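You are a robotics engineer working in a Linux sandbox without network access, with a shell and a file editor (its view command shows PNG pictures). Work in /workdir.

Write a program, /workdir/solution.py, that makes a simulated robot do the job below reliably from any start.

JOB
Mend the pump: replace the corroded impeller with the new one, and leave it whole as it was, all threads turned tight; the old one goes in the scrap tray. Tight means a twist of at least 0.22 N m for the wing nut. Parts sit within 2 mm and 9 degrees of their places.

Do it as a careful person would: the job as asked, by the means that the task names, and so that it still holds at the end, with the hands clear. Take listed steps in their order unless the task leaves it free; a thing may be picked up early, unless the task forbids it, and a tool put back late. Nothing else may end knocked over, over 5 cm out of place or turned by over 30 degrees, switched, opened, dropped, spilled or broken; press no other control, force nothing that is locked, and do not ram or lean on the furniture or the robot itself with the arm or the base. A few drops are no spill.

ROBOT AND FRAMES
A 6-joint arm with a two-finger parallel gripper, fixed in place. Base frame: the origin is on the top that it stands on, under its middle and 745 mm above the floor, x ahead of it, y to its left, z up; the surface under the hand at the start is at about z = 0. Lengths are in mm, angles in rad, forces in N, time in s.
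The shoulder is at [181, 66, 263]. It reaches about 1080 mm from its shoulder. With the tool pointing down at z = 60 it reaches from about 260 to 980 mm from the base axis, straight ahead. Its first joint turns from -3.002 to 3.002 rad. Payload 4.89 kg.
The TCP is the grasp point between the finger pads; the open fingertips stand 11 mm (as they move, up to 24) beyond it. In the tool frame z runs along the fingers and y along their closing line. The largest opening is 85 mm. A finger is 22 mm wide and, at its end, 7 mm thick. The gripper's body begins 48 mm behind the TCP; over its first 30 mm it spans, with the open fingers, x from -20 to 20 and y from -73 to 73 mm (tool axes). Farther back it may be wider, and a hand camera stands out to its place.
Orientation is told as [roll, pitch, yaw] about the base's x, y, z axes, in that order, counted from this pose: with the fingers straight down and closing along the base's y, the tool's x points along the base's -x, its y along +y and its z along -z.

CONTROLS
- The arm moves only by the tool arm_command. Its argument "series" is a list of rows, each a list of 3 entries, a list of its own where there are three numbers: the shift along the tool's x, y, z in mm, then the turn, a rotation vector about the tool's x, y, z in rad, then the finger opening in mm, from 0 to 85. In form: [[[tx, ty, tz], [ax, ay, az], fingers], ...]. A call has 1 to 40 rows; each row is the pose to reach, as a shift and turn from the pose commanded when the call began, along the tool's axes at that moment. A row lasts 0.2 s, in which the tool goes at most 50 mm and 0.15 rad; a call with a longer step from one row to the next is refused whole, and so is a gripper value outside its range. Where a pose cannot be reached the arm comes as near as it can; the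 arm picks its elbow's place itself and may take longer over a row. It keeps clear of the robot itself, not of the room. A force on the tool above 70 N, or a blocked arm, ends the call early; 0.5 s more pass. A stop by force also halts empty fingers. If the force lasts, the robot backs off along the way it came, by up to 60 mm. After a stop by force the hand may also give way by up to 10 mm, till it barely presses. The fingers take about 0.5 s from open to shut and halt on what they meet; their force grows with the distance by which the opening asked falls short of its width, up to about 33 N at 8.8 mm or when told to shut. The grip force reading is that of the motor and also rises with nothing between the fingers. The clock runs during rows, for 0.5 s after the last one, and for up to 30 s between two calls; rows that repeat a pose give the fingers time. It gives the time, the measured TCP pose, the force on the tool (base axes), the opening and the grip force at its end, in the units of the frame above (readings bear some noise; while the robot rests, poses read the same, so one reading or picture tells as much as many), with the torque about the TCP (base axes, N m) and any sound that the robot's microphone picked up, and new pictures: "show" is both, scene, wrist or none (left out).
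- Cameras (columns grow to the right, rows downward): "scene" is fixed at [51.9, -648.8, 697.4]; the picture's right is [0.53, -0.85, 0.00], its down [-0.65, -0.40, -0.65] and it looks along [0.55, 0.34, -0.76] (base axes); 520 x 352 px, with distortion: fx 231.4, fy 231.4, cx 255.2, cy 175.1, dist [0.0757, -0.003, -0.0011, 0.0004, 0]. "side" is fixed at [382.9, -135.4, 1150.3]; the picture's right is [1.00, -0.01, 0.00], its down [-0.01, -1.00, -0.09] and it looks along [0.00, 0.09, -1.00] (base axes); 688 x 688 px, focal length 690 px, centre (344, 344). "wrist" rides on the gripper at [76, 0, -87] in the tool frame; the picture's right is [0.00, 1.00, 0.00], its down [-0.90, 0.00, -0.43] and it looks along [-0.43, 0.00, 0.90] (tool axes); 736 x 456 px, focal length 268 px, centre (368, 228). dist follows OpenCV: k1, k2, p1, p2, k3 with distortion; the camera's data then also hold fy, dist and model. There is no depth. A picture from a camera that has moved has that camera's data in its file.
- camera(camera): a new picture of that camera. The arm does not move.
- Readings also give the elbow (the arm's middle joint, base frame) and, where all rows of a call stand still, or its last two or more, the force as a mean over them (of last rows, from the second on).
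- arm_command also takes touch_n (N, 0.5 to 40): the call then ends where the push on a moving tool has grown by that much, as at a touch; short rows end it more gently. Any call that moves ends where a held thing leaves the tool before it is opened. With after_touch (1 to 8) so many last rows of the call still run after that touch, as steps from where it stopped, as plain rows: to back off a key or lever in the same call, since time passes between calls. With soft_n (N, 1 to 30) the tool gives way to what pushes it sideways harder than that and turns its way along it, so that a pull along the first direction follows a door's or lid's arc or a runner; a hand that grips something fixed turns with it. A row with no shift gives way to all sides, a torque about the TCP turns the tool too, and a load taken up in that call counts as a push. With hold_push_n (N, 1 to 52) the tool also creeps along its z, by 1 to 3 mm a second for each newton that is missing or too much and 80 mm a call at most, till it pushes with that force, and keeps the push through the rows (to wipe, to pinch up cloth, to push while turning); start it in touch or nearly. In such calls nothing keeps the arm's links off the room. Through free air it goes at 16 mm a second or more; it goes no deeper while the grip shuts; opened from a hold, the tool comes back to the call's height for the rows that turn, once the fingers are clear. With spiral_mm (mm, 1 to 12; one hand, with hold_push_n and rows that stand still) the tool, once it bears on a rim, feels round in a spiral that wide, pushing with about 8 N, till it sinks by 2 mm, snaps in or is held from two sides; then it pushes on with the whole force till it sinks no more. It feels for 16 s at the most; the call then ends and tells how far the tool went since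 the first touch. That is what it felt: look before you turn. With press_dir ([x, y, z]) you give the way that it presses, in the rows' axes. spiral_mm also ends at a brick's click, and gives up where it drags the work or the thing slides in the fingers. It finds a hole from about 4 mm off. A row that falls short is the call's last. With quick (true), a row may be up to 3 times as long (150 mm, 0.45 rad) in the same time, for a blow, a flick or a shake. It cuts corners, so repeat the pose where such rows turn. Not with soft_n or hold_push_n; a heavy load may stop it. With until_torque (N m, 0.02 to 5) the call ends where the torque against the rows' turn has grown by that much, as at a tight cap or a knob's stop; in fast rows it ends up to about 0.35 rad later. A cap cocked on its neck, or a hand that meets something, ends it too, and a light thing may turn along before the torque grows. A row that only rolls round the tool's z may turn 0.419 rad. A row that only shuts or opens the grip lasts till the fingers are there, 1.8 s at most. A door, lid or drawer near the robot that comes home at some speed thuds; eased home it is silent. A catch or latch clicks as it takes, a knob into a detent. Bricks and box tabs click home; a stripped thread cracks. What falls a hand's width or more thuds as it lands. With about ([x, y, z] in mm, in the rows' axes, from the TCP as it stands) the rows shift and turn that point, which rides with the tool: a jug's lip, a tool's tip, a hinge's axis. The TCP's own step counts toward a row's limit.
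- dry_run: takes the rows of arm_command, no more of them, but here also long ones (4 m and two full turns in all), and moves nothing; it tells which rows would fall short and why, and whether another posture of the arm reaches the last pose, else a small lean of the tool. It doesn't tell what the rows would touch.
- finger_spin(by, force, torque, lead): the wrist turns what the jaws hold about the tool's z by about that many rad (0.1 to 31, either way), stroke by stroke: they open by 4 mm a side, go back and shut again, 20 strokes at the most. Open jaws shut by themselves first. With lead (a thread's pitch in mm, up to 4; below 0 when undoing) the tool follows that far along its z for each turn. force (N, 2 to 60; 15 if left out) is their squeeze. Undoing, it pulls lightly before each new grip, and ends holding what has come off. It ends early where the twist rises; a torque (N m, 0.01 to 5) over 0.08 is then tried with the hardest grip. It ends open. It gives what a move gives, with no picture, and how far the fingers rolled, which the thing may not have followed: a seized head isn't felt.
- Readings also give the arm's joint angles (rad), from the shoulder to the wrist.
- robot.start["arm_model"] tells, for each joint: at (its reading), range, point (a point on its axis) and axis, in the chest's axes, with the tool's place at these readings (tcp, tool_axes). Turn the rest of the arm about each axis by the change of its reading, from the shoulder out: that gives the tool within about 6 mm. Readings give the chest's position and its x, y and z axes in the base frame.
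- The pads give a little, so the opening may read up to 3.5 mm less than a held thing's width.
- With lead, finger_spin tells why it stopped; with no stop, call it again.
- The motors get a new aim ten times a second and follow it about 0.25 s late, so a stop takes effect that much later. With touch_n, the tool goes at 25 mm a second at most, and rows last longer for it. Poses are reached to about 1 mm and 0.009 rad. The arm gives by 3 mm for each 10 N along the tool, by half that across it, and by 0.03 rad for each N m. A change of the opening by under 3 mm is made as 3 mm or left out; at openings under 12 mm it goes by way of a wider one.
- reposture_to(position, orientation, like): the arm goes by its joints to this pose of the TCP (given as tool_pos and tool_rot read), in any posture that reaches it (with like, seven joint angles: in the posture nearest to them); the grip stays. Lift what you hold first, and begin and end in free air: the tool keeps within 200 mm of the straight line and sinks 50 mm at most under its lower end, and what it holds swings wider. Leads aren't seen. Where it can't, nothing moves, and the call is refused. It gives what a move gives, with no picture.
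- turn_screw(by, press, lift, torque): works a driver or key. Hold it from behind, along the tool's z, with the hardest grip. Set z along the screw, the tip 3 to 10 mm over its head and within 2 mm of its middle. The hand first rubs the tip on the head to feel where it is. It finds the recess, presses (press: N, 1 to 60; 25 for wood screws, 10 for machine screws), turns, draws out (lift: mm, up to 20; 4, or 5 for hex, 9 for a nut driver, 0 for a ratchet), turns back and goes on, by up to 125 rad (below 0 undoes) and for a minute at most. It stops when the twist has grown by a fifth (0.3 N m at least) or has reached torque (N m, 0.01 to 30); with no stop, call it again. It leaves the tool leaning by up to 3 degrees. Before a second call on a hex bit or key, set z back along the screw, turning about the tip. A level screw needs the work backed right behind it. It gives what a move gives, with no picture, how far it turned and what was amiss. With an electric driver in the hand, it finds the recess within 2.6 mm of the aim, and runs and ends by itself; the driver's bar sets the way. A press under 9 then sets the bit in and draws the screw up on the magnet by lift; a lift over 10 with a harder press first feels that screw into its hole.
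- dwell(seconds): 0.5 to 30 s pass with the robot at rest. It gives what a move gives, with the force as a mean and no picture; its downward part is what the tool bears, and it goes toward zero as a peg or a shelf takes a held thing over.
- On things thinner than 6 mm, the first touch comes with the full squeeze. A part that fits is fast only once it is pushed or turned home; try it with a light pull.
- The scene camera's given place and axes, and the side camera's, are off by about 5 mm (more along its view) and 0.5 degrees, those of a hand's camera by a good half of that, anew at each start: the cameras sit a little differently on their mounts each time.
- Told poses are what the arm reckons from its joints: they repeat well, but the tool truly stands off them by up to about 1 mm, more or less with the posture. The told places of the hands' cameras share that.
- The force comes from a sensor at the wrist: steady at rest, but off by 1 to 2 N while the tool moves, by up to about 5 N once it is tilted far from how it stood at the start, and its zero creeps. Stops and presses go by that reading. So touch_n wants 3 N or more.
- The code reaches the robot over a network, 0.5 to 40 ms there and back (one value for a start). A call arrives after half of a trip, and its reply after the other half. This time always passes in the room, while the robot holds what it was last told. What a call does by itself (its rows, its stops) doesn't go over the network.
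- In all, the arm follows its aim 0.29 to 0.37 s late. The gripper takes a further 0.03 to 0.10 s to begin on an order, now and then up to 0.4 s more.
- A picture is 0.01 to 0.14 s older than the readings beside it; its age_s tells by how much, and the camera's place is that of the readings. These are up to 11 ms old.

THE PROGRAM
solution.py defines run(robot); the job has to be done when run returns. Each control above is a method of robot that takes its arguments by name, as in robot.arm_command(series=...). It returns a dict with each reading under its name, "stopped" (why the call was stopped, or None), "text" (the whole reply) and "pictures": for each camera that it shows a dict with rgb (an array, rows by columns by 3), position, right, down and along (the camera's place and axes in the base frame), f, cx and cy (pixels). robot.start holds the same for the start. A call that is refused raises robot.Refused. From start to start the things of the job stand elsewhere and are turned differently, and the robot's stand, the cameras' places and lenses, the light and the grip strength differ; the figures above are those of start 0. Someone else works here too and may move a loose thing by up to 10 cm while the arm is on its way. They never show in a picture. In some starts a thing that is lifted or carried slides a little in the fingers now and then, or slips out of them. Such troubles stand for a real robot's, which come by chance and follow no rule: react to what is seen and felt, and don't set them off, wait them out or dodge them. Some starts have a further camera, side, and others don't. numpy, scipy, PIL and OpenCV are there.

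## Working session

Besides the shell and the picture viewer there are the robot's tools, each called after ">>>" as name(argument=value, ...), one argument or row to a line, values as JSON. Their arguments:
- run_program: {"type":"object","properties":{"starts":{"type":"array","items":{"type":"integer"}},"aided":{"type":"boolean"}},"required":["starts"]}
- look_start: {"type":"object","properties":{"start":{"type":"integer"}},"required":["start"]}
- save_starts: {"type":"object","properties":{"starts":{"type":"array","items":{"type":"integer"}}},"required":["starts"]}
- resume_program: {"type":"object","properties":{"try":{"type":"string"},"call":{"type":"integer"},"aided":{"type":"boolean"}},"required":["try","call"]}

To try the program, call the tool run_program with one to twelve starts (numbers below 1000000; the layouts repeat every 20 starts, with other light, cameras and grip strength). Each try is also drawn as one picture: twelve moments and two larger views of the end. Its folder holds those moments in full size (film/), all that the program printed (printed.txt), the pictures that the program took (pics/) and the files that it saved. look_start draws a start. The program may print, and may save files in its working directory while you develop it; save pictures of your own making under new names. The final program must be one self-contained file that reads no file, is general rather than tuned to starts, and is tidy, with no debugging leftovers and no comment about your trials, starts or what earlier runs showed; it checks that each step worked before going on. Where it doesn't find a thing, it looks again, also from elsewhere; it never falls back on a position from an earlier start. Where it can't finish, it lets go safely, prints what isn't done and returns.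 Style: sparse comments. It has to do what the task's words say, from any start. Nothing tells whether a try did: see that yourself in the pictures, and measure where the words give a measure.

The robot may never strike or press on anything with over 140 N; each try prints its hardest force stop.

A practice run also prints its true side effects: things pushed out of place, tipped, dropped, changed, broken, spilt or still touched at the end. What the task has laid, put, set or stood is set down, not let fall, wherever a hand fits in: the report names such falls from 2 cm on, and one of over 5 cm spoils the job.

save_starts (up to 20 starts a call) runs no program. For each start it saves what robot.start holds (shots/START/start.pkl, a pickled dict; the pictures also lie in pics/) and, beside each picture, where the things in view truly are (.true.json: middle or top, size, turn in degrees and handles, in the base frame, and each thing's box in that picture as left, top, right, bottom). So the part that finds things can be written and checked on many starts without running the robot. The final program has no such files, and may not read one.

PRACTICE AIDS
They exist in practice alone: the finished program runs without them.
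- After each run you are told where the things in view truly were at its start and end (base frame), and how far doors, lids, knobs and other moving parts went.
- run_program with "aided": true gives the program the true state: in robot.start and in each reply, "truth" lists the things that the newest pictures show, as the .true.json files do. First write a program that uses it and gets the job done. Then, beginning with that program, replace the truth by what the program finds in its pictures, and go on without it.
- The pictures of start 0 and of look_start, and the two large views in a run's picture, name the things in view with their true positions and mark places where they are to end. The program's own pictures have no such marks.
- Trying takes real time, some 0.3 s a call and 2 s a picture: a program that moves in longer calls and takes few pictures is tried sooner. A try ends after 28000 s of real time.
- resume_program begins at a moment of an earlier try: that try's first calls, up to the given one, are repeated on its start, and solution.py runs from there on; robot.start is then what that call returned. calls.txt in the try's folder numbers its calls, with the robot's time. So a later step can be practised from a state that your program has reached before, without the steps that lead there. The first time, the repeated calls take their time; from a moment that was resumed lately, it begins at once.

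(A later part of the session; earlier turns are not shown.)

```bash
cd /workdir && cat dev/parts.py
```

```text
def nut_faces():
    """The wing nut as quads that run anticlockwise seen from outside."""
    quads = []
    section = [(7.5, 0), (7.3, 11), (3.6, 11), (3.6, 0)]
    for low, high in zip(section, section[1:] + section[:1]):
        a, b = circle(*low, 16), circle(*high, 16)
        quads += list(np.stack([a, np.roll(a, -1, 0), np.roll(b, -1, 0), b], 1))
    wing = np.array([(7, 0, 1.5), (16, 0, 9), (17, 0, 19), (13.5, 0, 22), (9, 0, 20), (6, 0, 11)], float)
    a, b = wing - [0, 2, 0], wing + [0, 2, 0]
    sides = [a[[0, 1, 2, 3]], a[[0, 3, 4, 5]], b[[3, 2, 1, 0]], b[[5, 4, 3, 0]]]
    sides += list(np.stack([b, np.roll(b, -1, 0), np.roll(a, -1, 0), a], 1)[:5])
    quads = np.array(quads + sides + [q * [-1, -1, 1] for q in sides])
    normals = np.cross(quads[:, 2] - quads[:, 0], quads[:, 3] - quads[:, 1])
    return quads, normals / np.linalg.norm(normals, axis=1)[:, None]


def drum(radius, low, high, centre=(0, 0)):
    return np.vstack([circle(radius, z, 10 + int(radius / 3), centre) for z in (low, high)])


def attitudes(spins):
    return [rz(a) @ turn([tilt, 0, 0]) @ rz(spin - a) for tilt in np.radians([0, 25, 50, 72, 92, 115, 135, 158, 180])
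            for a in np.linspace(0, 2 * PI, 1 + int(17 * math.sin(tilt)), endpoint=False) for spin in spins]


def best_spin(place, period, score):
    return max((Place(place.pos, place.axes @ rz(spin)) for spin in np.arange(0, period, 0.02)), key=score)


class Patch:
    """The part of a picture round a thing, for comparing with drawings of it."""

    def __init__(self, thing, view, point):
        self.thing, self.view, self.zoom = thing, view, min(1.0, 25 / thing.radius)
        self.scale = self.zoom * view.picture["f"] / max(60.0, (point - view.origin) @ view.camera()[1][2])
        self.unit = self.scale * thing.radius
        half = int(1.82 * self.unit) + 3
        self.corner, self.size = np.round(self.zoom * view.project(point)) - half, (2 * half + 1,) * 2
        warp = np.float32([[self.zoom, 0, -self.corner[0]], [0, self.zoom, -self.corner[1]]])
        self.shown, self.clear = (cv2.warpAffine(cv2.GaussianBlur(m, (0, 0), 0.6 / self.zoom - 0.5), warp, self.size)
                                  for m in (thing.material(view) * view.clear, view.clear))

    def draw(self, place):
        canvas = np.zeros(3 * np.array(self.size), np.uint8)
        self.thing.paint(canvas, place, self.view.origin, lambda points: np.round(
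            ((self.zoom * self.view.project(points) - self.corner) * 3 + 1) * 16).astype(np.int32))
        small = cv2.resize(canvas, self.size, interpolation=cv2.INTER_AREA)
        return cv2.GaussianBlur(small.astype(np.float32) / 255, (0, 0), 0.8)

    def likeness(self, place):
        """How well a drawing of the thing at that place agrees, and the share of it that is in sight."""
        drawn = self.draw(place)
        weight = self.clear * cv2.GaussianBlur(drawn, (0, 0), 0.18 * self.unit).clip(0, 0.02)
        total = weight.sum() + 1e-6
        a, b = (m - (m * weight).sum() / total for m in (drawn, self.shown))
        agreement = (a * b * weight).sum() / math.sqrt((a * a * weight).sum() * (b * b * weight).sum() + 1e-9)
        return agreement, (drawn * self.clear).sum() / (drawn.sum() + 1e-6)

    def slide(self, place):
        """The best likeness for any small shift of the drawing, and that shift in space."""
        reach = int(0.59 * self.unit) + 1
        drawn = self.draw(place)[reach:-reach, reach:-reach]
        _, best, _, (u, v) = cv2.minMaxLoc(cv2.matchTemplate(self.shown, drawn, cv2.TM_CCOEFF_NORMED))
        return best, np.array([u - reach, v - reach, 0]) @ self.view.camera()[1] / self.scale


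class Thing:
    """solids are rounded boxes (x, y, half x, half y, radius, top) about the middle of its foot."""

    def __init__(self, name):
        self.name, self.place, self.lost, self.guessed, self.failed = name, None, True, False, []

    def seen(self, place, guessed=False):
        self.place, self.lost, self.guessed = place, False, guessed

    @property
    def centre(self):
        return self.place([0, 0, self.middle])

    @property
    def body(self):
        return self.place, self.solids

    def signs(self, view, points):
        """How well a patch of its material, within a ring free of it, stands at each point."""
        image, score = self.material(view), np.zeros(points.shape[:-1])
        some = view.read(cv2.blur(image, (9, 9)), points) > 0.1
        near, (inner, outer) = points[some][:, None], self.blob
        core = np.vstack([circle(inner, 0, 12), circle(0.65 * inner, 0, 6)])
        score[some] = view.read(image, near + core).mean(-1) - view.read(image, near + circle(outer, 0, 16)).mean(-1)
        return score.clip(0)


# A way to grip a part that isn't the plain one. askew bounds the angle between the tool and its axis; cant tips the
# closing line. A "firm" grip can turn it, in a "loose" one it swings, a "rough" one only carries it to a freer place.
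Handle = collections.namedtuple("Handle", "yaws pinch depth width askew kind cost cant", defaults=("firm", 0.0, 0.0))


class Part(Thing):
    """A thing to be carried. hold, opening and width belong to its plain grasp; righting is the greatest
    tilt at which it can be set down to end upright; sure is the likeness from which it counts as found."""

    def __init__(self, name):
        super().__init__(name)
        self.grasp, self.in_hand, self.grip = None, None, 0.0

    @property
    def body(self):
        if self.place.tilt < 0.1:
            return self.place, self.solids
        top = self.place(self.points)[:, 2].max()
        return Place(at(self.centre, 0), np.eye(3)), [(0, 0, 0, 0, self.radius, top)]

    @property
    def light(self):
        return self.weight < 2

    def plain_yaws(self, place):
        return place.yaw, PI

    def about(self, centre, axes):
        return Place(centre - self.middle * axes[:, 2], axes)

    def match(self, views, seeds, free, tries=1, doubt=lambda place: 0):
        """The place at which drawings of it look most like the pictures, and their likeness."""
        centre = np.mean([seed([0, 0, self.middle]) for seed in seeds], 0)
        views = [view for view in views if view.read(view.clear, centre + circle(8, 0, 8)).mean() > 0.7] or views
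        patches = [Patch(self, view, centre) for view in views]
        steps = np.diag([math.sqrt(self.radius / 17)] * 3 + [0.08] * 3)[free]

        def rough(seed):
            scores, shifts = zip(*(patch.slide(seed) for patch in patches))
            middle = seed([0, 0, self.middle])
            points = [middle + s if 2 in free else v.onto(middle + s, middle[2]) for v, s in zip(views, shifts)]
            return self.about(np.mean(points, 0), seed.axes), np.mean(scores)

        def polish(guess):
            def unlikeness(x):
                scores, shares = np.transpose([p.likeness(guess.nudged(x @ steps, self.middle)) for p in patches])
                return -(scores @ shares) / max(shares.sum(), 0.5 * len(patches))
            simplex = np.vstack([np.zeros(len(free)), np.eye(len(free))])
            result = optimize.minimize(unlikeness, simplex[0], method="Nelder-Mead",
                                       options=dict(initial_simplex=simplex, xatol=0.04, fatol=1e-3, maxfev=500))
            return guess.nudged(result.x @ steps, self.middle), -result.fun

        guesses = [place for place, _ in sorted(map(rough, seeds), key=lambda r: -r[1])]
        flipped = [place for place in guesses if place.axes[:, 2] @ guesses[0].axes[:, 2] < -0.5]
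        overturned = [place for place in guesses if place.tilt > 3]
        guesses = guesses[:tries] + flipped[:tries // 3] + overturned[:tries // 4]
        return max(map(polish, guesses), key=lambda r: r[1] - doubt(r[0]))

    def refit(self, views, place):
        """Its place if it has at most been shifted and turned on its level, else None."""
        turns = PI / 12 * (np.arange(12) if place.tilt < 0.1 else np.arange(-2, 3))
        centre = place([0, 0, self.middle])
        place, score = self.match(views, [self.about(centre, rz(a) @ place.axes) for a in turns], [0, 1, 5])
        return place if score > 0.68 else None

    def marks(self, views, place):
        """From 0 to 1, how well its inner features bear out the place."""
        return 0.0

    def examine(self, views, centre, bench, grace):
        """Its place in any attitude near centre, or None. grace lowers the likeness that is asked for."""
        def doubt(place):
            points = place(self.points)
            unsupported = max(bench.rise(points, -4, self), -bench.rise(points, 4, self))
            missed = sum(grasp.start.axes[:, 2] @ place.axes[:, 2] > 0.8 for grasp in self.failed)
            return 0.005 * np.clip(unsupported - 4, 0, 12) + 0.02 * missed - 0.1 * self.marks(views, place)

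        def resting(place):
            return Place(place.pos + np.clip(bench.rise(place(self.points), -4, self), -20, 20) * UP, place.axes)

        for view in views:
            view.clear = view.clear * bench.unhidden(view, centre[2] - self.middle + 6, self)
        reach = np.full(3, 12 + 0.7 * self.radius)
        points = centre + box_points(-reach, reach, reach[0] / 10)
        points = points[points[:, 2] > 4]
        centre = points[np.prod([self.signs(view, points) for view in views], 0).argmax()]
        seeds = [resting(self.about(centre, axes)) for axes in attitudes(self.spins)]
        anyhow = list(range(6))
        free, _ = self.match(views, seeds, anyhow, 7, doubt)
        centre, spins = free([0, 0, self.middle]), np.r_[self.spins, self.spins[1:] - np.diff(self.spins) / 2]
        free, score = self.match(views, [self.about(centre, free.axes @ rz(s)) for s in spins], anyhow, 2, doubt)
        flat, flat_score = self.match(views, [self.about(centre, rz(s)) for s in spins], [0, 1, 2, 5])
        place = flat if free.tilt < 0.14 or flat_score - doubt(flat) > score - doubt(free) - 0.02 else free
        if max(score, flat_score) + 0.1 * self.marks(views, place) < self.sure - grace:
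            return None
        sunk = bench.rise(place(self.points), -2, self)
        return Place(place.pos + sunk * (abs(sunk) < 4) * UP, place.axes)


class Nut(Part):
    quads, normals = nut_faces()
    solids = [(0, 0, 0, 0, 18, 22)]
    points = np.unique(np.vstack([quads, (quads + np.roll(quads, 1, 1)) / 2]).reshape(-1, 3).round(2), axis=0)
    radius, middle, blob, spins = 17, 9.0, (6.5, 27), np.arange(8) * PI / 8
    hold, opening, width, weight, righting, sure = 36.0, 22, 4, 0.2, 0.5, 0.72

    def material(self, view):
        return view.steel

    def paint(self, canvas, place, eye, pixels):
        """Steel looks grey where it mirrors the room, not the table."""
        quads, normals = place(self.quads), self.normals @ place.axes.T
        sight = quads.mean(1) - eye
        far = np.linalg.norm(sight, axis=1)
        facing = (sight * normals).sum(1) / far
        shade = 0.25 + 0.75 * ramp(sight[:, 2] / far - 2 * facing * normals[:, 2], -0.45, 0.15)
        corners = pixels(quads)
        for i in np.argsort(-far):
            if facing[i] < 0:
                cv2.fillConvexPoly(canvas, corners[i], int(255 * shade[i]), cv2.LINE_8, 4)

    def handles(self):
        x, y, _ = self.place.axes.T
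        if abs(y[2]) < 0.65:
            yield Handle(bearing(y) + PI / 2 + np.array([0, -0.3, 0.3, -0.6, 0.6]), (0, 0, 6.5), 4, 15, (0, 2.3))
        if abs(x[2]) < 0.45:
            yield Handle([bearing(x) + PI / 2], (0, 0, 14), 4 + 17 * abs(x[2]), 33, (0, 2.3), cost=0.5)


ON_A_LEVEL = (5, 5, 0.01, 1e-4, 1e-4, 0.2)


class Round(Part):
    """A part made of convex pieces, with a round neck to grip."""

    def paint(self, canvas, place, eye, pixels):
        for piece in self.pieces:
            cv2.fillConvexPoly(canvas, cv2.convexHull(pixels(place(piece))), 255, cv2.LINE_8, 4)

    def level_yaws(self):
        """The yaws at which the fingers close square to its axis."""
        axis = self.place.axes[:, 2]
        return np.arange(12) * PI / 12 if abs(axis[2]) > 0.985 else [bearing(axis)]

    def refit(self, views, place):
        if place.tilt > 0.1:
            in_sight = views[0].read(views[0].clear, place(self.points)).mean() > 0.75
            return super().refit(views, place) if in_sight else None
        guess = self.rough(views, place)
        if guess is not None:
            place, share = fit_place(views, self.edges, guess, ON_A_LEVEL, self.reaches)
            return place if share > self.least else None


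class Cover(Round):
    solids = [(0, 0, 0, 0, 46, 19), (0, 0, 0, 0, 30, 22), (0, 0, 0, 0, 20, 52), (0, 0, 68, 0, 12, 10),
              (0, -59, 12, 18, 0, 29)]
    pieces = [drum(46, 0, 17), drum(20, 17, 52), drum(12, 0, 10, (68, 0)), drum(12, 0, 10, (-68, 0)),
              box_points((-68, -10, 0), (68, 10, 10), 50), drum(13, 40, 76, (0, 16)) @ turn([-PI / 2, 0, 0])]
    points = np.vstack(pieces)
    edges = Outline(("warmth", arc(14.8, 52, 40)), ("warmth", arc(12.2, 9.7, 24, (68, 0), (2.1, -2.1))),
                    ("warmth", arc(12.2, 9.7, 24, (-68, 0), (PI + 2.1, PI - 2.1))))
    radius, middle, blob, spins = 82, 27.0, (38, 100), np.arange(14) * PI / 7
    hold, opening, width, weight, righting, sure = 54.0, 64, 40, 4.7, 0.42, 0.98
    reaches, least, play = (6, 3, 2), 0.45, (3, 0.2, 3, 0.005, 0.005, 0.1)
    twist = None

    def material(self, view):
        shown = np.maximum(view.blue, view.brass)
        return np.maximum(shown, ndimage.binary_erosion(ndimage.binary_fill_holes(shown > 0.5)))

    def plain_yaws(self, place):
        """Once it has come off the pump, it is gripped from the side that served there."""
        return (place.yaw, PI) if self.twist is None else (place.yaw + self.twist, 2 * PI)

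    def handles(self):
        """The neck; if that is down, the outlet or a lug, whichever doesn't point at the table."""
        u, v, _ = self.place.axes.T
        if self.place.tilt < 2.2:
            yield Handle(self.level_yaws(), (0, 0, 43), 9, 40, (0, 0.8))
        for pinch, out, across, width, cost in (((0, -62, 16), -v, u, 26, 0), ((68, 0, 5), u, v, 24, 1.5),
                                                ((-68, 0, 5), -u, v, 24, 1.5)):
            if self.place.tilt > 1.2 and out[2] > -0.3 and abs(across[2]) < 0.7:
                yaw, cant = bearing(across) - PI / 2, math.asin(across[2])
                yield Handle([yaw], pinch, 12, width, (0, PI), "loose", cost + 3 * abs(cant), cant * heading(yaw))

    def marks(self, views, place):
        """The outlet ends in a brass band, and a neck that faces the camera shows its ring."""
        band, ring = place(circle(8, 72, 12, (0, 16)) @ turn([-PI / 2, 0, 0])), place(circle(14, 52, 24))
        sights = [view.origin - ring[0] for view in views]
        rings = [view.read(cv2.dilate(view.brass, np.ones((7, 7))), ring).mean() for view, sight in zip(views, sights)
                 if sight @ place.axes[:, 2] > 0.4 * np.linalg.norm(sight)]
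        return float(ramp(max(view.read(view.brass, band).mean() for view in views), 0.1, 0.5)
                     - ramp(max(rings, default=1), 0.4, 0.1))

    def spun(self, views, place):
        """The place turned about its axis till the lugs and the outlet lie where they are seen."""
        lugs = np.vstack([circle(7, 10, 8, (u, 0)) for u in (-68, -55, 55, 68)])
        beside = np.array([(u, v, 10) for u in (-68, -60, 60, 68) for v in (-19, 19)])
        outlet = np.array([(u, v, 27) for u in (-6, 0, 6) for v in (-73, -78)])
        return best_spin(place, 2 * PI, lambda p: 0.15 * p.axes[:, 0] @ place.axes[:, 0] + sum(
            2 * view.read(view.blue, p(lugs)).mean() - view.read(view.blue, p(beside)).mean()
            + view.read(view.brass, p(outlet)).mean() for view in views))

    def rough(self, views, before):
        score, top = find_ring(views[:1], before([0, 0, 52]), 45)
        return self.spun(views, Place(top - 52 * UP, before.axes)) if score > 0.12 else None

    def examine(self, views, centre, bench, grace):
        """While its ring faces up, that tells more than its outline."""
        score, top = max((find_ring(views, centre + dz * UP, 70) for dz in range(-30, 61, 5)), key=lambda r: r[0])
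        ring, share = fit_place(views, RING, Place(top, np.eye(3)), (5, 5, 5, 0.3, 0.3, 1e-4), (6, 4, 3, 2))
        if score > 0.12 and share > 0.5:
            guess = self.spun(views, Place(ring([0, 0, -52]), ring.axes))
            place, share = fit_place(views, self.edges, guess, (5, 5, 5, 0.1, 0.1, 0.1), (8, 6, 3, 2))
            if share > 0.6:
                return place if place.tilt > 0.1 else Place(place([0, 0, 52]) - 52 * UP, rz(place.yaw))
        return super().examine(views, centre, bench, grace)


class Impeller(Round):
    solids = [(0, 0, 0, 0, 31, 10), (0, 0, 0, 0, 12, 25)]
    pieces = [np.vstack([drum(31, 0, 4), circle(24, 10, 18)]), drum(12, 0, 25)]
    points = np.vstack(pieces + [drum(12, 13, 19)])
    radius, middle, blob, spins = 31, 6.0, (22, 40), np.zeros(1)
    hold, opening, width, weight, righting, sure = 35.5, 46, 24, 1.5, 1.8, 0.85
    reaches, least, play = (4, 2, 1.5), 0.3, (0.12, 0.05, 3, 0.005, 0.005, 0.1)

    def __init__(self, name, colour):
        super().__init__(name)
        self.colour = colour
        rim = (colour, arc(31.2, 4, 40))
        self.rim, self.edges = Outline(rim), Outline(rim, *[("light", edge[::-1]) for edge in square(8.2, 24.4)])

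    def material(self, view):
        return cv2.morphologyEx(getattr(view, self.colour), cv2.MORPH_CLOSE, np.ones((7, 7), np.uint8))

    def plain_yaws(self, place):
        return place.yaw, PI / 8

    def handles(self):
        if self.place.tilt < 1.2:
            yield Handle(self.level_yaws(), (0, 0, 19), 5, 24, (0, 0.6))
        else:
            yield Handle(self.level_yaws(), (0, 0, 2), 10, 62, (0, PI))

    def marks(self, views, place):
        """The bore shows dark on whichever face is up."""
        z = 25 * (place.axes[2, 2] > 0)
        bore, face = (np.array([view.read(view.light, place(circle(r, z, 12))) for view in views]) for r in (2.5, 8.5))
        return float(ramp(1 - bore.mean(1) / (face.min(1) + 1), 0, 0.4).mean())

    def rough(self, views, before):
        view = views[0]
        points = lattice(before([0, 0, self.middle]), 40, 1.5)
        best = peaks(ndimage.gaussian_filter(self.signs(view, points), 3), points, 0.3, 200)
        if not best:
            return None
        guess = Place(at(best[0][1], before.pos[2]), np.eye(3))
        foot = fit_place([view], self.rim, guess, ON_A_LEVEL, (12, 6, 3))[0].pos
        inside, outside = (np.vstack(square(side, 24.4, side / 2 - 3.2)) for side in (6.2, 10.4))
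        return best_spin(Place(foot, np.eye(3)), PI / 2, lambda place: (
            view.read(view.light, place(outside)) - view.read(view.light, place(inside))).mean())


class Tray(Thing):
    solids = [(0, 0, 53, 63, 0, 4), (-52, 0, 0, 62, 3.5, 28), (52, 0, 0, 62, 3.5, 28), (0, -62, 52, 0, 3.5, 28),
              (0, 62, 52, 0, 3.5, 28)]
    radius, middle, blob = 85, 20.0, (48, 100)

    def material(self, view):
        return view.red

    def refit(self, views, place):
        points = lattice(at(place.pos, 26), 190, 2)
        red = np.mean([view.read(view.red, points) for view in views], 0)
        best = (0.0, None)
        for yaw in np.arange(60) * PI / 60:
            beyond = (np.abs(lattice(np.zeros(3), 104, 2) @ rz(yaw))[..., :2] - [56, 66]).max(-1)
            inside, outside = (beyond > -18) & (beyond < 0), (beyond > 0) & (beyond < 15)
            score = spread(red, (inside / inside.sum() - outside / outside.sum()).astype(np.float32))
            if score.max() > best[0]:
                best = (score.max(), Place(at(points.reshape(-1, 3)[score.argmax()], 0), rz(yaw)))
        return best[1] if best[0] > 0.5 else None

    def examine(self, views, centre, bench, grace):
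        return self.refit(views, Place(centre, np.eye(3)))
```

```bash
cd /workdir && cat dev/plan.py; cat dev/debug.py
```

```text
PUMP = [(0, 0, 90, 75, 0, 16), (0, 0, 65, 32, 0, 46), (0, 0, 0, 0, 53, 152), (0, -48, 24, 12, 0, 130)]
FLANGE_FOOT = 135
FLANGE = [(0, 0, 79, 8, 3, 15), (68, 0, 0, 0, 3, 36), (-68, 0, 0, 0, 3, 36), (0, 0, 0, 0, 6, 40)]
BOLTS = np.array([(u, v, 20) for u in (-76, 76) for v in (-61, 61)], float)
PUMP += [(u, v, 0, 0, 7, 23) for u, v, _ in BOLTS]
COVER_SEAT, IMPELLER_SEAT, NUT_SEAT, STUD = 150.0, 152.0, 160.0, 68.0


class Bench:
    """What stands on the table, and how high."""

    CELL, TALL = 4, 275
    LINK = np.vstack([circle(70, 0, 6), circle(64, -42, 12), circle(44, -68, 9), circle(20, -81, 5), -85 * UP])

    def __init__(self, pump, things, arm):
        self.pump, self.things, self.arm = pump, things, arm
        self.wall = math.inf
        self.points = lattice(pump.pos, 700, self.CELL)
        self.table = np.ones(self.points.shape[:2], bool)
        self.bare = self.clutter = self.bulk = self.barred = ~self.table
        self.leeway = np.full(self.table.shape, math.inf)

    def chart(self, views):
        """Adds the bare table that the views show. What is neither that nor known counts as tall clutter."""
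        woods = np.array([view.read(ndimage.grey_opening(view.wood, 4), self.points) for view in views])
        labels, _ = ndimage.label(ndimage.binary_opening(ndimage.binary_closing(woods.max(0) > 0.7), iterations=2))
        wood = labels == np.bincount(labels[labels > 0], minlength=2).argmax()
        known, off_base = self.top(self.points, 22) > 0, np.linalg.norm(self.points, axis=-1) > 250
        if self.wall == math.inf:
            flat = self.pump.local(self.points)[..., :2]
            low, high = flat[wood].min(0), flat[wood].max(0)
            self.table, self.wall = ((flat >= low) & (flat <= high)).all(-1), high[1]
            covered = ([view.read(view.clear, self.points) for view in views] - woods).max(0) > 0.3
            self.bulk = self.hulls(covered & ndimage.binary_erosion(self.table, iterations=4) & off_base & ~known)
        self.bare = (self.bare | self.table & (wood | known)) & ~self.bulk
        unknown = self.table & ~self.bare & off_base
        solid = ndimage.binary_opening(ndimage.binary_closing(unknown, iterations=8), iterations=6)
        self.clutter = solid | ndimage.binary_dilation(self.bulk, iterations=4)
        self.leeway = ndimage.distance_transform_edt(~self.clutter) * self.CELL

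    def hulls(self, chart):
        """The convex hulls of the patches that are too large to be one of the job's things."""
        solid = ndimage.binary_opening(ndimage.binary_closing(chart, iterations=2), iterations=8)
        labels, count = ndimage.label(ndimage.binary_dilation(solid, iterations=8, mask=chart | solid))
        hulls = np.zeros(chart.shape, np.uint8)
        for cells in (np.argwhere(labels == i + 1) for i in range(count)):
            if len(cells) * self.CELL ** 2 > 150 ** 2:
                cv2.fillConvexPoly(hulls, cv2.convexHull(np.int32(cells[:, ::-1])), 1)
        return hulls > 0

    def lookup(self, chart, points):
        index = np.round((points[..., :2] - self.points[0, 0, :2]) / self.CELL).astype(int).clip(0, len(chart) - 1)
        return chart[index[..., 0], index[..., 1]]

    def top(self, points, margin=0.0, skip=None, under=False):
        """The height of whatever is known to stand within margin of each point; under allows for overhangs."""
        top = np.zeros(points.shape[:-1])
        bodies = [(self.pump, PUMP), (Place(self.pump([0, 0, FLANGE_FOOT]), self.pump.axes), FLANGE)]
        bodies += [t.body for t in self.things if t is not skip and not t.lost]
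        for place, solids in bodies:
            flat = ((points - place.pos) @ rz(place.yaw))[..., :2]
            near = np.abs(flat).max(-1) < 95 + margin
            if under:
                near &= points[..., 2] > place.pos[2] - 30 - margin
            flat, highest = flat[near], top[near]
            for x, y, half_x, half_y, radius, height in solids:
                out = np.abs(flat - [x, y]) - [half_x, half_y]
                beyond = np.linalg.norm(out.clip(0), axis=-1) + np.minimum(out.max(-1), 0)
                highest = np.maximum(highest, (beyond <= radius + margin) * (place.pos[2] + height))
            top[near] = highest
        return top

    def shape(self, pose, load=None):
        points = hand_points(round(pose.grip if load is None else load.grip))
        if load is not None:
            points = np.vstack([points, load.in_hand(load.points)])
        return np.vstack([pose.pos + points @ pose.axes.T, self.links(pose)])

    def links(self, pose):
        return (self.arm.links(pose)[:-4, None] + self.LINK).reshape(-1, 3)

    def fouls(self, pose):
        """Whether the arm behind the hand would touch anything."""
        links = self.links(pose)
        return self.rise(links, 0) > 8 or self.walled(links) > 0

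    def walled(self, points):
        """How far the points get into the wall. It is taken to stand at the table's edge behind the pump."""
        return max(0.0, self.pump.local(points)[:, 1].max() - self.wall + 30)

    def rise(self, points, margin, skip=None, under=True):
        """How far the points would have to go up to be clear; below 0 if they are."""
        return float((self.top(points, margin, skip, under) - points[:, 2]).max())

    def way_out(self, pose, load=None):
        """Poses that back along the fingers till nothing stands over the hand."""
        way = [pose]
        while len(way) < 10 and self.rise(self.shape(way[-1], load), 6, load, False) > 0:
            way.append(way[-1].backed(15))
        return way[1:] if np.linalg.norm(pose.lean) > 0.1 else []

    def crowding(self, points, margin=0.0):
        return float(((self.lookup(self.leeway, points) <= margin) & (points[:, 2] < self.TALL)).mean())

    def bother(self, points, pose, skip):
        """A cost for how near the upper part of the hand and the arm come to anything."""
        upper = points[points[:, 2] > pose.pos[2]]
        return (sum(0.3 * (self.rise(upper, margin, skip) > 0) for margin in (6, 10, 18, 30))
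                + 30 * self.crowding(points) + sum(1.5 * bool(self.crowding(points, margin)) for margin in (0, 30)))

    def lifted(self, line, load, low):
        """The way along the line, raised over everything; if low, it keeps no higher than that needs."""
        poses = line[:1]
        for a, b in zip(line, line[1:]):
            change = abs(b.yaw - a.yaw) + 2 * np.linalg.norm(b.lean - a.lean)
            n = math.ceil(max(np.linalg.norm(a.pos - b.pos) / 40, change / 0.45))
            poses += [a.toward(b, (i + 1) / n) for i in range(n)]
        if low:
            poses[1:-1] = [p.but(pos=at(p.pos, min(line[0].pos[2], line[-1].pos[2]))) for p in poses[1:-1]]
        floor = 55 if apart(line[0].pos, line[-1].pos) > 40 else 0
        heights, wall = [], self.walled(self.shape(line[0], load))
        for pose in poses:
            points = self.shape(pose, load)
            if self.walled(points) > wall:
                return None
            rise = max(self.rise(points, 14, load, False), floor - points[:, 2].min())
            if floor and self.crowding(points):
                rise = max(rise, self.TALL - points[:, 2].min())
            heights.append(pose.pos[2] + max(0, rise + 8))
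        heights = ndimage.maximum_filter1d(heights, 3, mode="nearest")
        heights = np.minimum(np.maximum.accumulate(heights), np.maximum.accumulate(heights[::-1])[::-1])
        way = [pose.but(pos=at(pose.pos, z), grip=line[-1].grip) for pose, z in zip(poses, heights)]
        way[0] = way[0].but(grip=line[0].grip)
        return way

    def run_out(self):
        """For each cell, how far a thing could roll from the pump in about its direction."""
        rays = self.pump.pos + np.arange(0, 640, 8)[:, None, None] * circle(1, 0, 72)
        lengths = 8.0 * self.lookup(self.table & ~self.bulk, rays).cumprod(0).sum(0)
        x, y, _ = np.moveaxis(self.points - self.pump.pos, -1, 0)
        return ndimage.uniform_filter1d(lengths, 11, mode="wrap")[np.floor(np.arctan2(y, x) * 36 / PI).astype(int)]

    def spots(self, thing, near):
        """Free places on the table, the best first: with room all round, and well away from edges and clutter."""
        free = self.bare & ~self.barred & (self.top(self.points, 0, thing) == 0)
        room, safety = (ndimage.distance_transform_edt(m) * self.CELL for m in (free, self.table & ~self.clutter))
        reach, from_pump, way = (np.linalg.norm((self.points - p)[..., :2], axis=-1) for p in (0, self.pump.pos, near))
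        score = (200 + room.clip(0, 110 + 0.4 * thing.radius) + 0.8 * safety.clip(0, 220)
                 + 0.8 * from_pump.clip(0, 240) - 0.25 * way + 0.1 * thing.weight * self.run_out())
        allowed = (room > thing.radius + 12) & (from_pump > 190) & (reach > 400) & (reach < 830)
        return [point for _, point in peaks(score * allowed, self.points, 0, 45, 12)]

    def bar(self, point):
        self.barred = self.barred | (np.linalg.norm((self.points - point)[..., :2], axis=-1) < 30)

    def plausible(self, thing, place):
        if self.lookup(self.bulk, place.pos) or isinstance(thing, Cover) and place.pos[2] > 100 and place.tilt > 1.2:
            return False
        alike = [t for t in self.things if type(t) is Nut is type(thing) and t is not thing and not t.lost]
        return -6 < place([0, 0, thing.middle])[2] < 240 and all(apart(t.centre, place.pos) > 12 for t in alike)

    def layers(self, skip):
        """Two charts of heights: below all that overhangs, and on top of it."""
        return [self.top(self.points, 0, skip, under) for under in (True, False)]

    def in_sight(self, eye, points, layers):
        """Whether the eye sees each point past all that stands in the charts."""
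        free = points[..., 2] < eye[2] - 20
        for height in np.arange(points[..., 2].min(), min(eye[2], 210), 4):
            along = ((height - points[..., 2:]) / (eye[2] - points[..., 2:])).clip(0, 1)
            passing = points + along * (eye - points)
            free &= self.lookup(layers[int(height > FLANGE_FOOT)], passing) < passing[..., 2]
        return free

    def unhidden(self, view, z, skip):
        """For each pixel, whether it sees down to the height z."""
        eye = view.origin
        return view.coarse(lambda rays: self.in_sight(
            eye, eye + rays / np.minimum(rays[..., 2:], -0.05) * (z - eye[2]), self.layers(skip)))

    def viewpoints(self, point, thing):
        """Clear poses that show the point from close by, each with its camera's place; the best first."""
        poses = []
        offsets = (0, 0), (50, 70), (50, -70), (76, 0), (-80, 0), (30, 140), (30, -140)
        for yaw, offset in itertools.product(self.arm.yaws(point, 0, PI / 6), offsets):
            pose = Pose(point + rz(yaw) @ [*offset, 58 + thing.radius], yaw, 85)
            hand = self.shape(pose)
            pose = pose.raised(max(0, self.rise(hand, 14, None, False) + 12, self.TALL * bool(self.crowding(hand))))
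            for _ in range(3):
                pose = pose.raised(50 * self.arm.awkward(pose))
            eye = pose.pos + pose.axes @ EYE
            sight = np.linspace(point, eye, 30)[3:]
            hidden = self.rise(sight, 6, thing) > 4 or cdist(sight, self.arm.body(pose)).min() < 75
            if not hidden and self.crowding(sight) < 0.3 and not self.arm.awkward(pose):
                cost = np.linalg.norm(eye - point) + 70 * (apart(eye, point) < 30) + 300 * self.crowding(sight)
                poses.append((cost + 10 * abs(yaw - self.arm.neutral(point)), pose, eye))
        return [(pose, eye) for _, pose, eye in sorted(poses, key=lambda p: p[0])]

    def candidates(self, thing, views, tried=()):
        """Points where the views may show the thing, the likeliest first. Those tried in vain count for less."""
        layers, scores = self.layers(thing), []
        points = np.array([self.points + (tops + max(thing.middle, 6))[..., None] * UP for tops in layers])
        for layer in points:
            shown = np.array([view.read(view.clear, layer) * self.in_sight(view.origin, layer, layers)
                              * ramp(np.linalg.norm(layer - view.origin, axis=-1), 640 + 6 * thing.radius, 450)
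                              for view in views])
            score = (shown * [thing.signs(view, layer) for view in views]).sum(0) / np.maximum(shown.sum(0), 1.5)
            scores.append(ndimage.gaussian_filter(score, 0.6))
        ground = ndimage.binary_erosion(ndimage.binary_fill_holes(self.bare), iterations=3)
        fringe = self.table & ~self.bulk & (np.linalg.norm(self.points, axis=-1) > 240)
        score = np.array(scores) * np.where(ground, 1, 0.3 * fringe)
        if isinstance(thing, Cover):
            ring = max(find_ring(views, self.pump([0, 0, z]), 70)[0] for z in range(196, 240, 6))
            score *= (points[..., 2] < 130) | (ring > 0.1)
        if isinstance(thing, Nut):
            others = [t.place.pos for t in self.things if isinstance(t, Nut) and t is not thing and not t.lost]
            for point, radius in [(bolt, 11) for bolt in self.pump(BOLTS)] + [(p, 24) for p in others]:
                score *= np.linalg.norm((points - point) * [1, 1, 0.2], axis=-1) > radius
        for point in tried:
            score[np.linalg.norm(points - point, axis=-1) < 25] *= 0.55
        return [point for _, point in peaks(score, points, max(0.1, 0.6 * score.max()), 2 * thing.radius, 3)]


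def leaning(yaw, angle):
    """The lean about the closing line that lowers the camera's side by angle."""
    return -angle * heading(yaw + PI / 2)


LEANS = (-1.22, 0.61)


def swing(before, after):
    """How far a thing has been turned about the vertical."""
    return Place(np.zeros(3), after.axes @ before.axes.T).yaw


class Grasp:
    """A pose that grips a thing; it is kept relative to the thing, so that it can follow it."""

    def __init__(self, thing, pose, handle=None, lean=0.0, low=False):
        self.thing, self.start, self.first = thing, thing.place, pose
        self.handle, self.lean, self.low = handle, lean, low
        self.width = handle.width if handle else thing.width
        self.kind = handle.kind if handle else "plain"

    @property
    def pose(self):
        thing, first = self.thing, self.first
        twist = 0.0 if isinstance(thing, Impeller) else swing(self.start, thing.place)
        twist = wrap(twist, PI) if self.start.tilt < 0.1 else twist
        shift = rz(twist) @ (first.pos - self.start([0, 0, thing.middle]))
        return first.but(pos=thing.centre + shift, yaw=first.yaw + twist, lean=rz(twist) @ first.lean)


def bite(thing, pose, width):
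    """The thing's points that come between the pads, in the tool frame."""
    points = (thing.place(thing.points) - pose.pos) @ pose.axes
    return points[(np.abs(points[:, 0]) < 10.5) & (points[:, 2] < fingertip(width) - 0.5)]


def headroom(thing, bench, pose, width, margin):
    """How far the hand would have to go up to be clear, both open and shut."""
    return 0.7 + max(bench.rise(bench.shape(pose), margin, thing),
                     bench.rise(bench.shape(pose.but(grip=width)), margin / 3, thing))


def proper_grasps(thing, bench):
    """(cost, grasp) for the plain grasps and those by a handle."""
    place, arm = thing.place, bench.arm
    if place.tilt < 0.1:
        for yaw in arm.yaws(place.pos, *thing.plain_yaws(place)):
            pose = Pose(place([0, 0, thing.hold]), yaw, thing.opening)
            if headroom(thing, bench, pose, thing.width, 3) <= 0:
                yield 0.2 * (abs(wrap(yaw - place.yaw, PI / 2)) > 0.1), Grasp(thing, pose)
    axis = place.axes[:, 2]
    for handle in thing.handles():
        pinch, opening = place(handle.pinch), handle.width + (20 if handle.width > 35 else 13)
        yaws = [yaw for first in handle.yaws for yaw in arm.yaws(pinch, first, PI)]
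        for yaw, lean in itertools.product(yaws, np.arange(-12, 10, 1 if place.tilt > 0.1 else 3) * 0.087):
            askew = wrap(math.atan2(-axis @ heading(yaw), axis[2]) - lean)
            if not handle.askew[0] <= abs(askew) <= handle.askew[1]:
                continue
            pose = Pose(pinch, yaw, opening, leaning(yaw, lean) + handle.cant)
            pose = pose.backed(fingertip(handle.width) - handle.depth)
            rise = headroom(thing, bench, pose, handle.width, 3)
            pose = pose.raised(max(rise, 0))
            cost = 3 + handle.cost + abs(axis @ pose.axes[:, 1]) + 0.3 * max(rise, 0)
            if handle.kind == "firm":
                left, held = abs(askew + np.clip(-askew, *LEANS)), bite(thing, pose, handle.width)
                if len(held) == 0 or np.ptp(held[:, 1]) < handle.width - 2.5:
                    continue
                cost += 0.6 * abs(askew) + abs(lean) + 1.5 * left + 3 * (left > thing.righting)
            else:
                cost += 3 * abs(lean) + 4
            if rise <= handle.depth + 3:
                yield cost, Grasp(thing, pose, handle, lean, rise > -1)


def rough_grasp(thing, bench, aim, shift):
    """(cost, pose, width, rise) for the deepest clear grip in the attitude of aim, or None."""
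    points = (thing.place(thing.points) - aim.pos) @ aim.axes
    for depth in (15, 12.5, 10, 8, 6):
        tip = points[:, 2].min() + depth
        near = points[points[:, 2] < tip + 1]
        x = (near[:, 0].min() + near[:, 0].max()) / 2 + shift
        across = near[np.abs(near[:, 0] - x) < 13, 1]
        if len(across) == 0:
            return None
        width, y = np.ptp(across), (across.min() + across.max()) / 2
        pose = aim.but(pos=aim.pos + aim.axes @ [x, y, tip - fingertip(width)], grip=max(12, width + 8))
        rise, held = headroom(thing, bench, pose, width, 1.5), bite(thing, pose, width)
        if rise > 30 or len(held) == 0:
            return None
        if rise <= 0:
            left, right = (held[np.abs(held[:, 1] - side) < 1] for side in (held[:, 1].min(), held[:, 1].max()))
            skew = cdist(left[:, ::2], right[:, ::2]).min() / (width + 4)
            shallow = fingertip(width) - max(left[:, 2].min(), right[:, 2].min()) < 2.5
            return 12 - 0.2 * depth + 3 * skew + 2 * shallow + 0.15 * abs(shift), pose, width, rise


def rough_grasps(thing, bench):
    """(cost, grasp) for grips from any side, which only serve to carry the thing to a freer place."""
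    yaws, leans = bench.arm.yaws(thing.centre, 0, PI / 10), np.arange(-4, 4) * 0.27
    for yaw, lean, cant in itertools.product(yaws, leans, (0, -0.22, 0.22, -0.45, 0.45)):
        aim = Pose(thing.centre, yaw, 0, leaning(yaw, lean) + cant * heading(yaw))
        if bench.rise(bench.shape(aim.backed(35)), 0, thing) < 10:
            fits = (rough_grasp(thing, bench, aim, shift) for shift in (0, -6, 6))
            for cost, pose, width, rise in itertools.islice(filter(None, fits), 1):
                handle = Handle([yaw], None, None, width, None, "rough")
                yield cost + abs(lean) + 2 * abs(cant), Grasp(thing, pose, handle, lean, rise > -1.5)


def grasps(thing, bench):
    """Clear grasps, the best first."""
    def ranked(offers):
        for cost, grasp in offers:
            pose = grasp.first
            shut = bench.shape(pose.but(grip=grasp.width))
            cost += 0.15 * abs(pose.yaw - bench.arm.neutral(pose.pos)) + bench.bother(shut, pose, thing)
            for other in thing.failed:
                change = other.first.axes - pose.axes
                cost += 2 * (np.linalg.norm(change) < 0.4) + 1.5 * (np.linalg.norm(change[:, 2]) < 0.15)
            if not bench.walled(shut):
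                yield cost + 20 * bench.arm.awkward(pose), grasp

    found = sorted(ranked(proper_grasps(thing, bench)), key=lambda f: f[0])
    good = [grasp for cost, grasp in found[:12] if cost < 11]
    yield from good
    found = found[len(good):] + list(ranked(rough_grasps(thing, bench) if thing.light else []))
    yield from [grasp for _, grasp in sorted(found, key=lambda f: f[0])[:100]]


def drags(thing, bench):
    """Ways to draw a thing along under the shut fingertips, the best first, as (pose on it, pose at the end)."""
    body, found = thing.place(thing.points), []
    crest = body[body[:, 2] > body[:, 2].max() - 3]
    crest = crest[cdist(crest, crest).sum(1).argmin()]
    for angle in np.arange(16) * PI / 8:
        way = np.array([10, 20, 32, 45])[:, None] * heading(angle)
        snag = np.mean([(bench.top(body + step, 1, thing) > body[:, 2] + 2).mean() for step in way])
        room = sum(bench.rise(body + way[-1], margin, thing) < 3 for margin in (8, 16, 30))
        for yaw, lean in itertools.product(bench.arm.yaws(crest, 0, PI / 6), np.arange(-3, 3) * 0.27):
            pose = Pose(crest + 11 * abs(math.sin(lean)) * UP, yaw, 0, leaning(yaw, lean)).backed(fingertip(0))
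            end = pose.but(pos=pose.pos + way[-1])
            if snag < 0.15 and all(bench.rise(bench.shape(pose.toward(end, t)), 2, thing) < 0 for t in (0, 0.5, 1)):
                cost = 40 * snag - room + abs(lean) + 0.15 * abs(yaw - bench.arm.neutral(crest))
                found.append((cost + 20 * bench.arm.awkward(pose) + 30 * bench.crowding(bench.shape(end)), pose, end))
    return [way[1:] for way in sorted(found, key=lambda f: f[0])]


def rolling(thing, pose):
    """From a pose with the held thing at a tilt: the poses that swing it upright about its lowest point
    while it pivots between the pads, and the place in which it ends."""
    place = thing.in_hand.carried(pose)
    body = place(thing.points)
    toe, hinge = body[body[:, 2].argmin()], pose.axes[:, 1]
    angle = math.atan2(np.cross(place.axes[:, 2], UP) @ hinge, place.axes[2, 2])
    end = Place(toe + turn(angle * hinge) @ (place.pos - toe), turn(angle * hinge) @ place.axes)
    if abs(angle) < 0.6 or abs(angle) > thing.righting and thing.grasp.kind != "loose":
        return [], place
    lever = place(thing.grasp.handle.pinch) - toe
    return [pose.but(pos=pose.pos + turn(a * hinge) @ lever - lever) for a in np.linspace(0, angle, 25)[1:]], end


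def setdowns(thing, foot, bench, upright):
    """Clear ways to set the held thing down on foot, the best first, as (pose of the touch, poses that roll it
    on from there, its place at the end). It is stood upright if asked and possible, else laid as it was."""
    held, grasp, arm, found = thing.in_hand, thing.grasp, bench.arm, []
    askew = math.atan2(held.axes[0, 2], -held.axes[2, 2])
    loose = grasp.kind == "loose"
    leans = [(grasp.lean, 9.0, loose)]
    if grasp.kind == "rough":
        leans += [(share * grasp.lean, 13 - 3 * share, False) for share in (0.6, 0)]
    if upright and grasp.kind == "firm":
        for lean in np.arange(-15, 10) * 0.087:
            left = abs(askew + lean)
            if (left < thing.righting or left < abs(askew + grasp.lean) - 0.6) and abs(lean) < abs(askew) + 0.05:
                leans.append((lean, abs(lean) + 2 * left + 2 * (left > thing.righting), True))
    for (lean, cost, righted), yaw in itertools.product(leans, arm.yaws(foot, arm.neutral(foot), PI / 8)):
        pose = Pose(foot, yaw, 0, leaning(yaw, lean))
        end = rolling(thing, pose)[1] if righted else held.carried(pose)
        low = held.carried(pose)(thing.points)[:, 2].min()
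        pose = pose.but(pos=2 * foot - at(end([0, 0, thing.middle]), low))
        roll, end = rolling(thing, pose) if righted else ([], held.carried(pose))

        def rise(p):
            return bench.rise(bench.shape(p.but(grip=thing.grip + 14)), 5, thing)
        hand, short = bench.shape(pose, thing), max(rise(pose), 0)
        if short > 5 or bench.walled(hand):
            continue
        roll = list(itertools.takewhile(lambda p: rise(p) < -1, roll))
        cost += 0.3 * abs(wrap(yaw - arm.neutral(foot))) + 0.3 * short + 1.3 * bench.bother(hand, pose, thing)
        plain, period = thing.plain_yaws(end)
        cost += 1.5 * max(0, abs(wrap(plain - arm.neutral(foot), period)) - 2)
        cost += 1.5 * abs(end.axes[:, 2] @ heading(arm.neutral(foot))) * (end.tilt > thing.righting)
        if roll:
            last = bench.shape(roll[-1], None)
            cost += 0.05 * roll[-1].pos[2] + bench.bother(last, roll[-1], thing) + 100 * bool(bench.walled(last))
        found.append((cost + 20 * arm.awkward(pose), pose, roll, end))
    return [way[1:] for way in sorted(found, key=lambda f: f[0])]


# ---- dev logging (not part of the final program)
import json, sys, time, traceback, pickle
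from PIL import Image
_log=open('log.txt','w'); _k=[0]; _J=[None]; _n=[0]
def L(*a): print('%6.1f #%d'%(_J[0].arm.last['time_s'] if _J[0] else 0,_n[0]),*a,file=_log,flush=True)
def _who(skip=('move','grip','settle','follow','go','view','persist','<lambda>','call','<listcomp>','<genexpr>','w','_who','_follow','_persist','_close_on','look','reaches','plan')):
    return '/'.join([f.name for f in traceback.extract_stack() if f.name not in skip][-2:])
def P(p): return None if p is None else '%s y%.1f t%.0f'%(np.round(p.pos,1).tolist(),math.degrees(p.yaw),math.degrees(p.tilt))
class Spy:
    def __init__(s,r): s.r=r; s.start=r.start; s.Refused=r.Refused
    def __getattr__(s,name):
        def call(**k):
            _n[0]+=1
            try: rep=getattr(s.r,name)(**k)
            except s.r.Refused as e: L('REFUSED',name,str(e)[:200]); raise
            if name=='dry_run':
                if 'would fall short' in rep: L('   dry',_who(),rep['would fall short'][:90])
                return rep
            tag=''
            if 'wrist' in (rep.get('pictures') or {}):
                p=rep['pictures']['wrist']; tag='d%03d_%s'%(_k[0],_who().split('/')[-1]); _k[0]+=1
                Image.fromarray(p['rgb']).save(tag+'.png',compress_level=1)
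                d={a:(v.tolist() if hasattr(v,'tolist') else v) for a,v in p.items() if a!='rgb'}
                d.update(tool_pos=rep['tool_pos'],tool_rot=rep['tool_rot'],width=rep['width'],truth=json.dumps(rep.get('truth',[])))
                json.dump(d,open(tag+'.json','w'))
            L(_who(),len(k.get('series',[])),{a:v for a,v in k.items() if a not in('series','show')} or '',rep['tool_pos'],np.round(rep['tool_rot'],2).tolist(),'w',rep['width'],'F',rep.get('mean force',rep['ft_force']),'Tz',rep['torque'][2],(rep['stopped'] or '')[:70],rep.get('heard',''),'SHORT' if any(a.startswith('out of reach') for a in rep) else '',tag)
            return rep
        return call
def _truth(thing,place):
    nm={'cover':'pump cover','scrap tray':'scrap tray inside'}.get(thing.name,'wing nut' if 'nut' in thing.name else thing.name)
    T=[o for o in _J[0].arm.last.get('truth',[]) if o['name']==nm]
    if not T or place is None: return ''
    o=min(T,key=lambda o:apart(o.get('centre',o.get('top')),place.pos)); q=np.array(o.get('centre',o.get('top')),float)
    if nm=='pump cover' and o['tilt']<20: q=q+rz(math.radians(o['yaw']))@[0,15,0]
    return 'TRUE %s y%s t%s'%(q.round(1).tolist(),o['yaw'],o.get('tilt'))
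def _wrap(cls,name,fmt):
    f=getattr(cls,name)
    def w(*a,**k):
        t=time.process_time(); r=f(*a,**k); L('  >',name,fmt(a,r),'%.1fs'%(time.process_time()-t)); return r
    setattr(cls,name,w)
_fo=fit_outline
def fit_outline(*a,**k):
    r=_fo(*a,**k); L('  > outline',np.round(r[0],3).tolist(),'share %.2f'%r[1]); return r
_wrap(Part,'match',lambda a,r:'%s %.2f'%(P(r[0]),r[1]))
for _c,_m in ((Part,'examine'),(Cover,'examine'),(Nut,'refit'),(Round,'refit'),(Tray,'refit')):
    _wrap(_c,_m,lambda a,r:'%s %s %s'%(a[0].name,P(r),_truth(a[0],r or (a[2] if isinstance(a[2],Place) else Place(a[2],np.eye(3))))))
_wrap(Bench,'candidates',lambda a,r:'%s %s'%(a[1].name,np.round(r).tolist()))
_wrap(Bench,'spots',lambda a,r:'%s %s'%(a[1].name,np.round(r)[:3].tolist()))
_wrap(Job,'hold',lambda a,r:'%s in hand %s'%(a[1].name,a[1].in_hand.pos.round(1)))
_wrap(Job,'gauge',lambda a,r:'%s in hand %s'%(a[1].name,a[1].in_hand.pos.round(1)))
_wrap(Job,'find_stroke',lambda a,r:'%.2f %.2f %.2f lean %s'%(a[1].least,a[1].low,a[1].high,a[1].lean.round(3)))
_co=Job.close_on
def _close_on(s,thing,g):
    L('  > grasp',thing.name,g.kind.upper(),'low' if g.low else '','w',g.width,'yaw %.2f lean %s'%(g.pose.yaw,g.pose.lean.round(2))); return _co(s,thing,g)
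Job.close_on=_close_on
_lc=Job.look_closely; _ex=[0]
def _look_closely(s,point,thing,n):
    vs=_lc(s,point,thing,n)
    if len(vs)>1:
        b=s.bench; _ex[0]+=1
        pickle.dump(dict(name=thing.name,point=point,tags=['d%03d'%i for i in range(_k[0]-len(vs),_k[0])],t=s.arm.last['time_s'],
            things=[(t.name,None if t.lost else (t.place.pos,t.place.axes)) for t in s.things]),open('ex%03d.pkl'%_ex[0],'wb'))
    return vs
Job.look_closely=_look_closely
_sv=Job.survey
def _survey(s):
    _sv(s); pickle.dump(dict(tint=s.tint,mount=s.mount,c=s.bench.pump.pos,yaw=s.bench.pump.yaw),open('cal.pkl','wb'))
    b=s.bench; Image.fromarray((np.dstack([b.clutter,b.bare&(b.top(b.points)==0),b.table])*200).astype(np.uint8)).save('chart.png')
    L('  > pump',P(b.pump),_truth(s.cover,s.cover.place))
Job.survey=_survey
_in=Job.__init__
def _init(s,r): _in(s,r); _J[0]=s
Job.__init__=_init
_print=print
def print(*a,**k):
    if 'file' in k: return _print(*a,**k)
    _print('%.0f'%_J[0].arm.last['time_s'],*a); L('PRINT',*a)
    e=sys.exc_info()[1]
    if e is not None and not isinstance(e,(Missed,Trouble)): L(traceback.format_exc()); _print(traceback.format_exc()[-700:])
_run=run
def run(robot):
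    try: _run(Spy(robot))
    except Exception: L(traceback.format_exc()); _print(traceback.format_exc()[-700:])
```

```bash
cd /workdir && ls -d */ | head -50; ls tries 2>/dev/null | tail -15; cat lg.sh; df -h . | tail -1
```

```text
dev/
dev_bak1/
dev_bak2/
dev_bak3/
dev_bak4/
dev_bak5/
pics/
runs/
shots/
start0/
v/
#!/bin/sh
# lg.sh RUN t0 t1 [all]
if [ -n "$4" ]; then awk -v a=$2 -v b=$3 '$1>=a && $1<=b' runs/$1/log.txt | grep -v " dry " | cut -c1-${W:-200}
else awk -v a=$2 -v b=$3 '$1>=a && $1<=b' runs/$1/log.txt | grep -E " > |PRINT|SABOT|stopped|SHORT|REFUSED" | grep -v -E "> outline" | cut -c1-${W:-190}; fi
/dev/vda        252G   16G   66G  20% /
```

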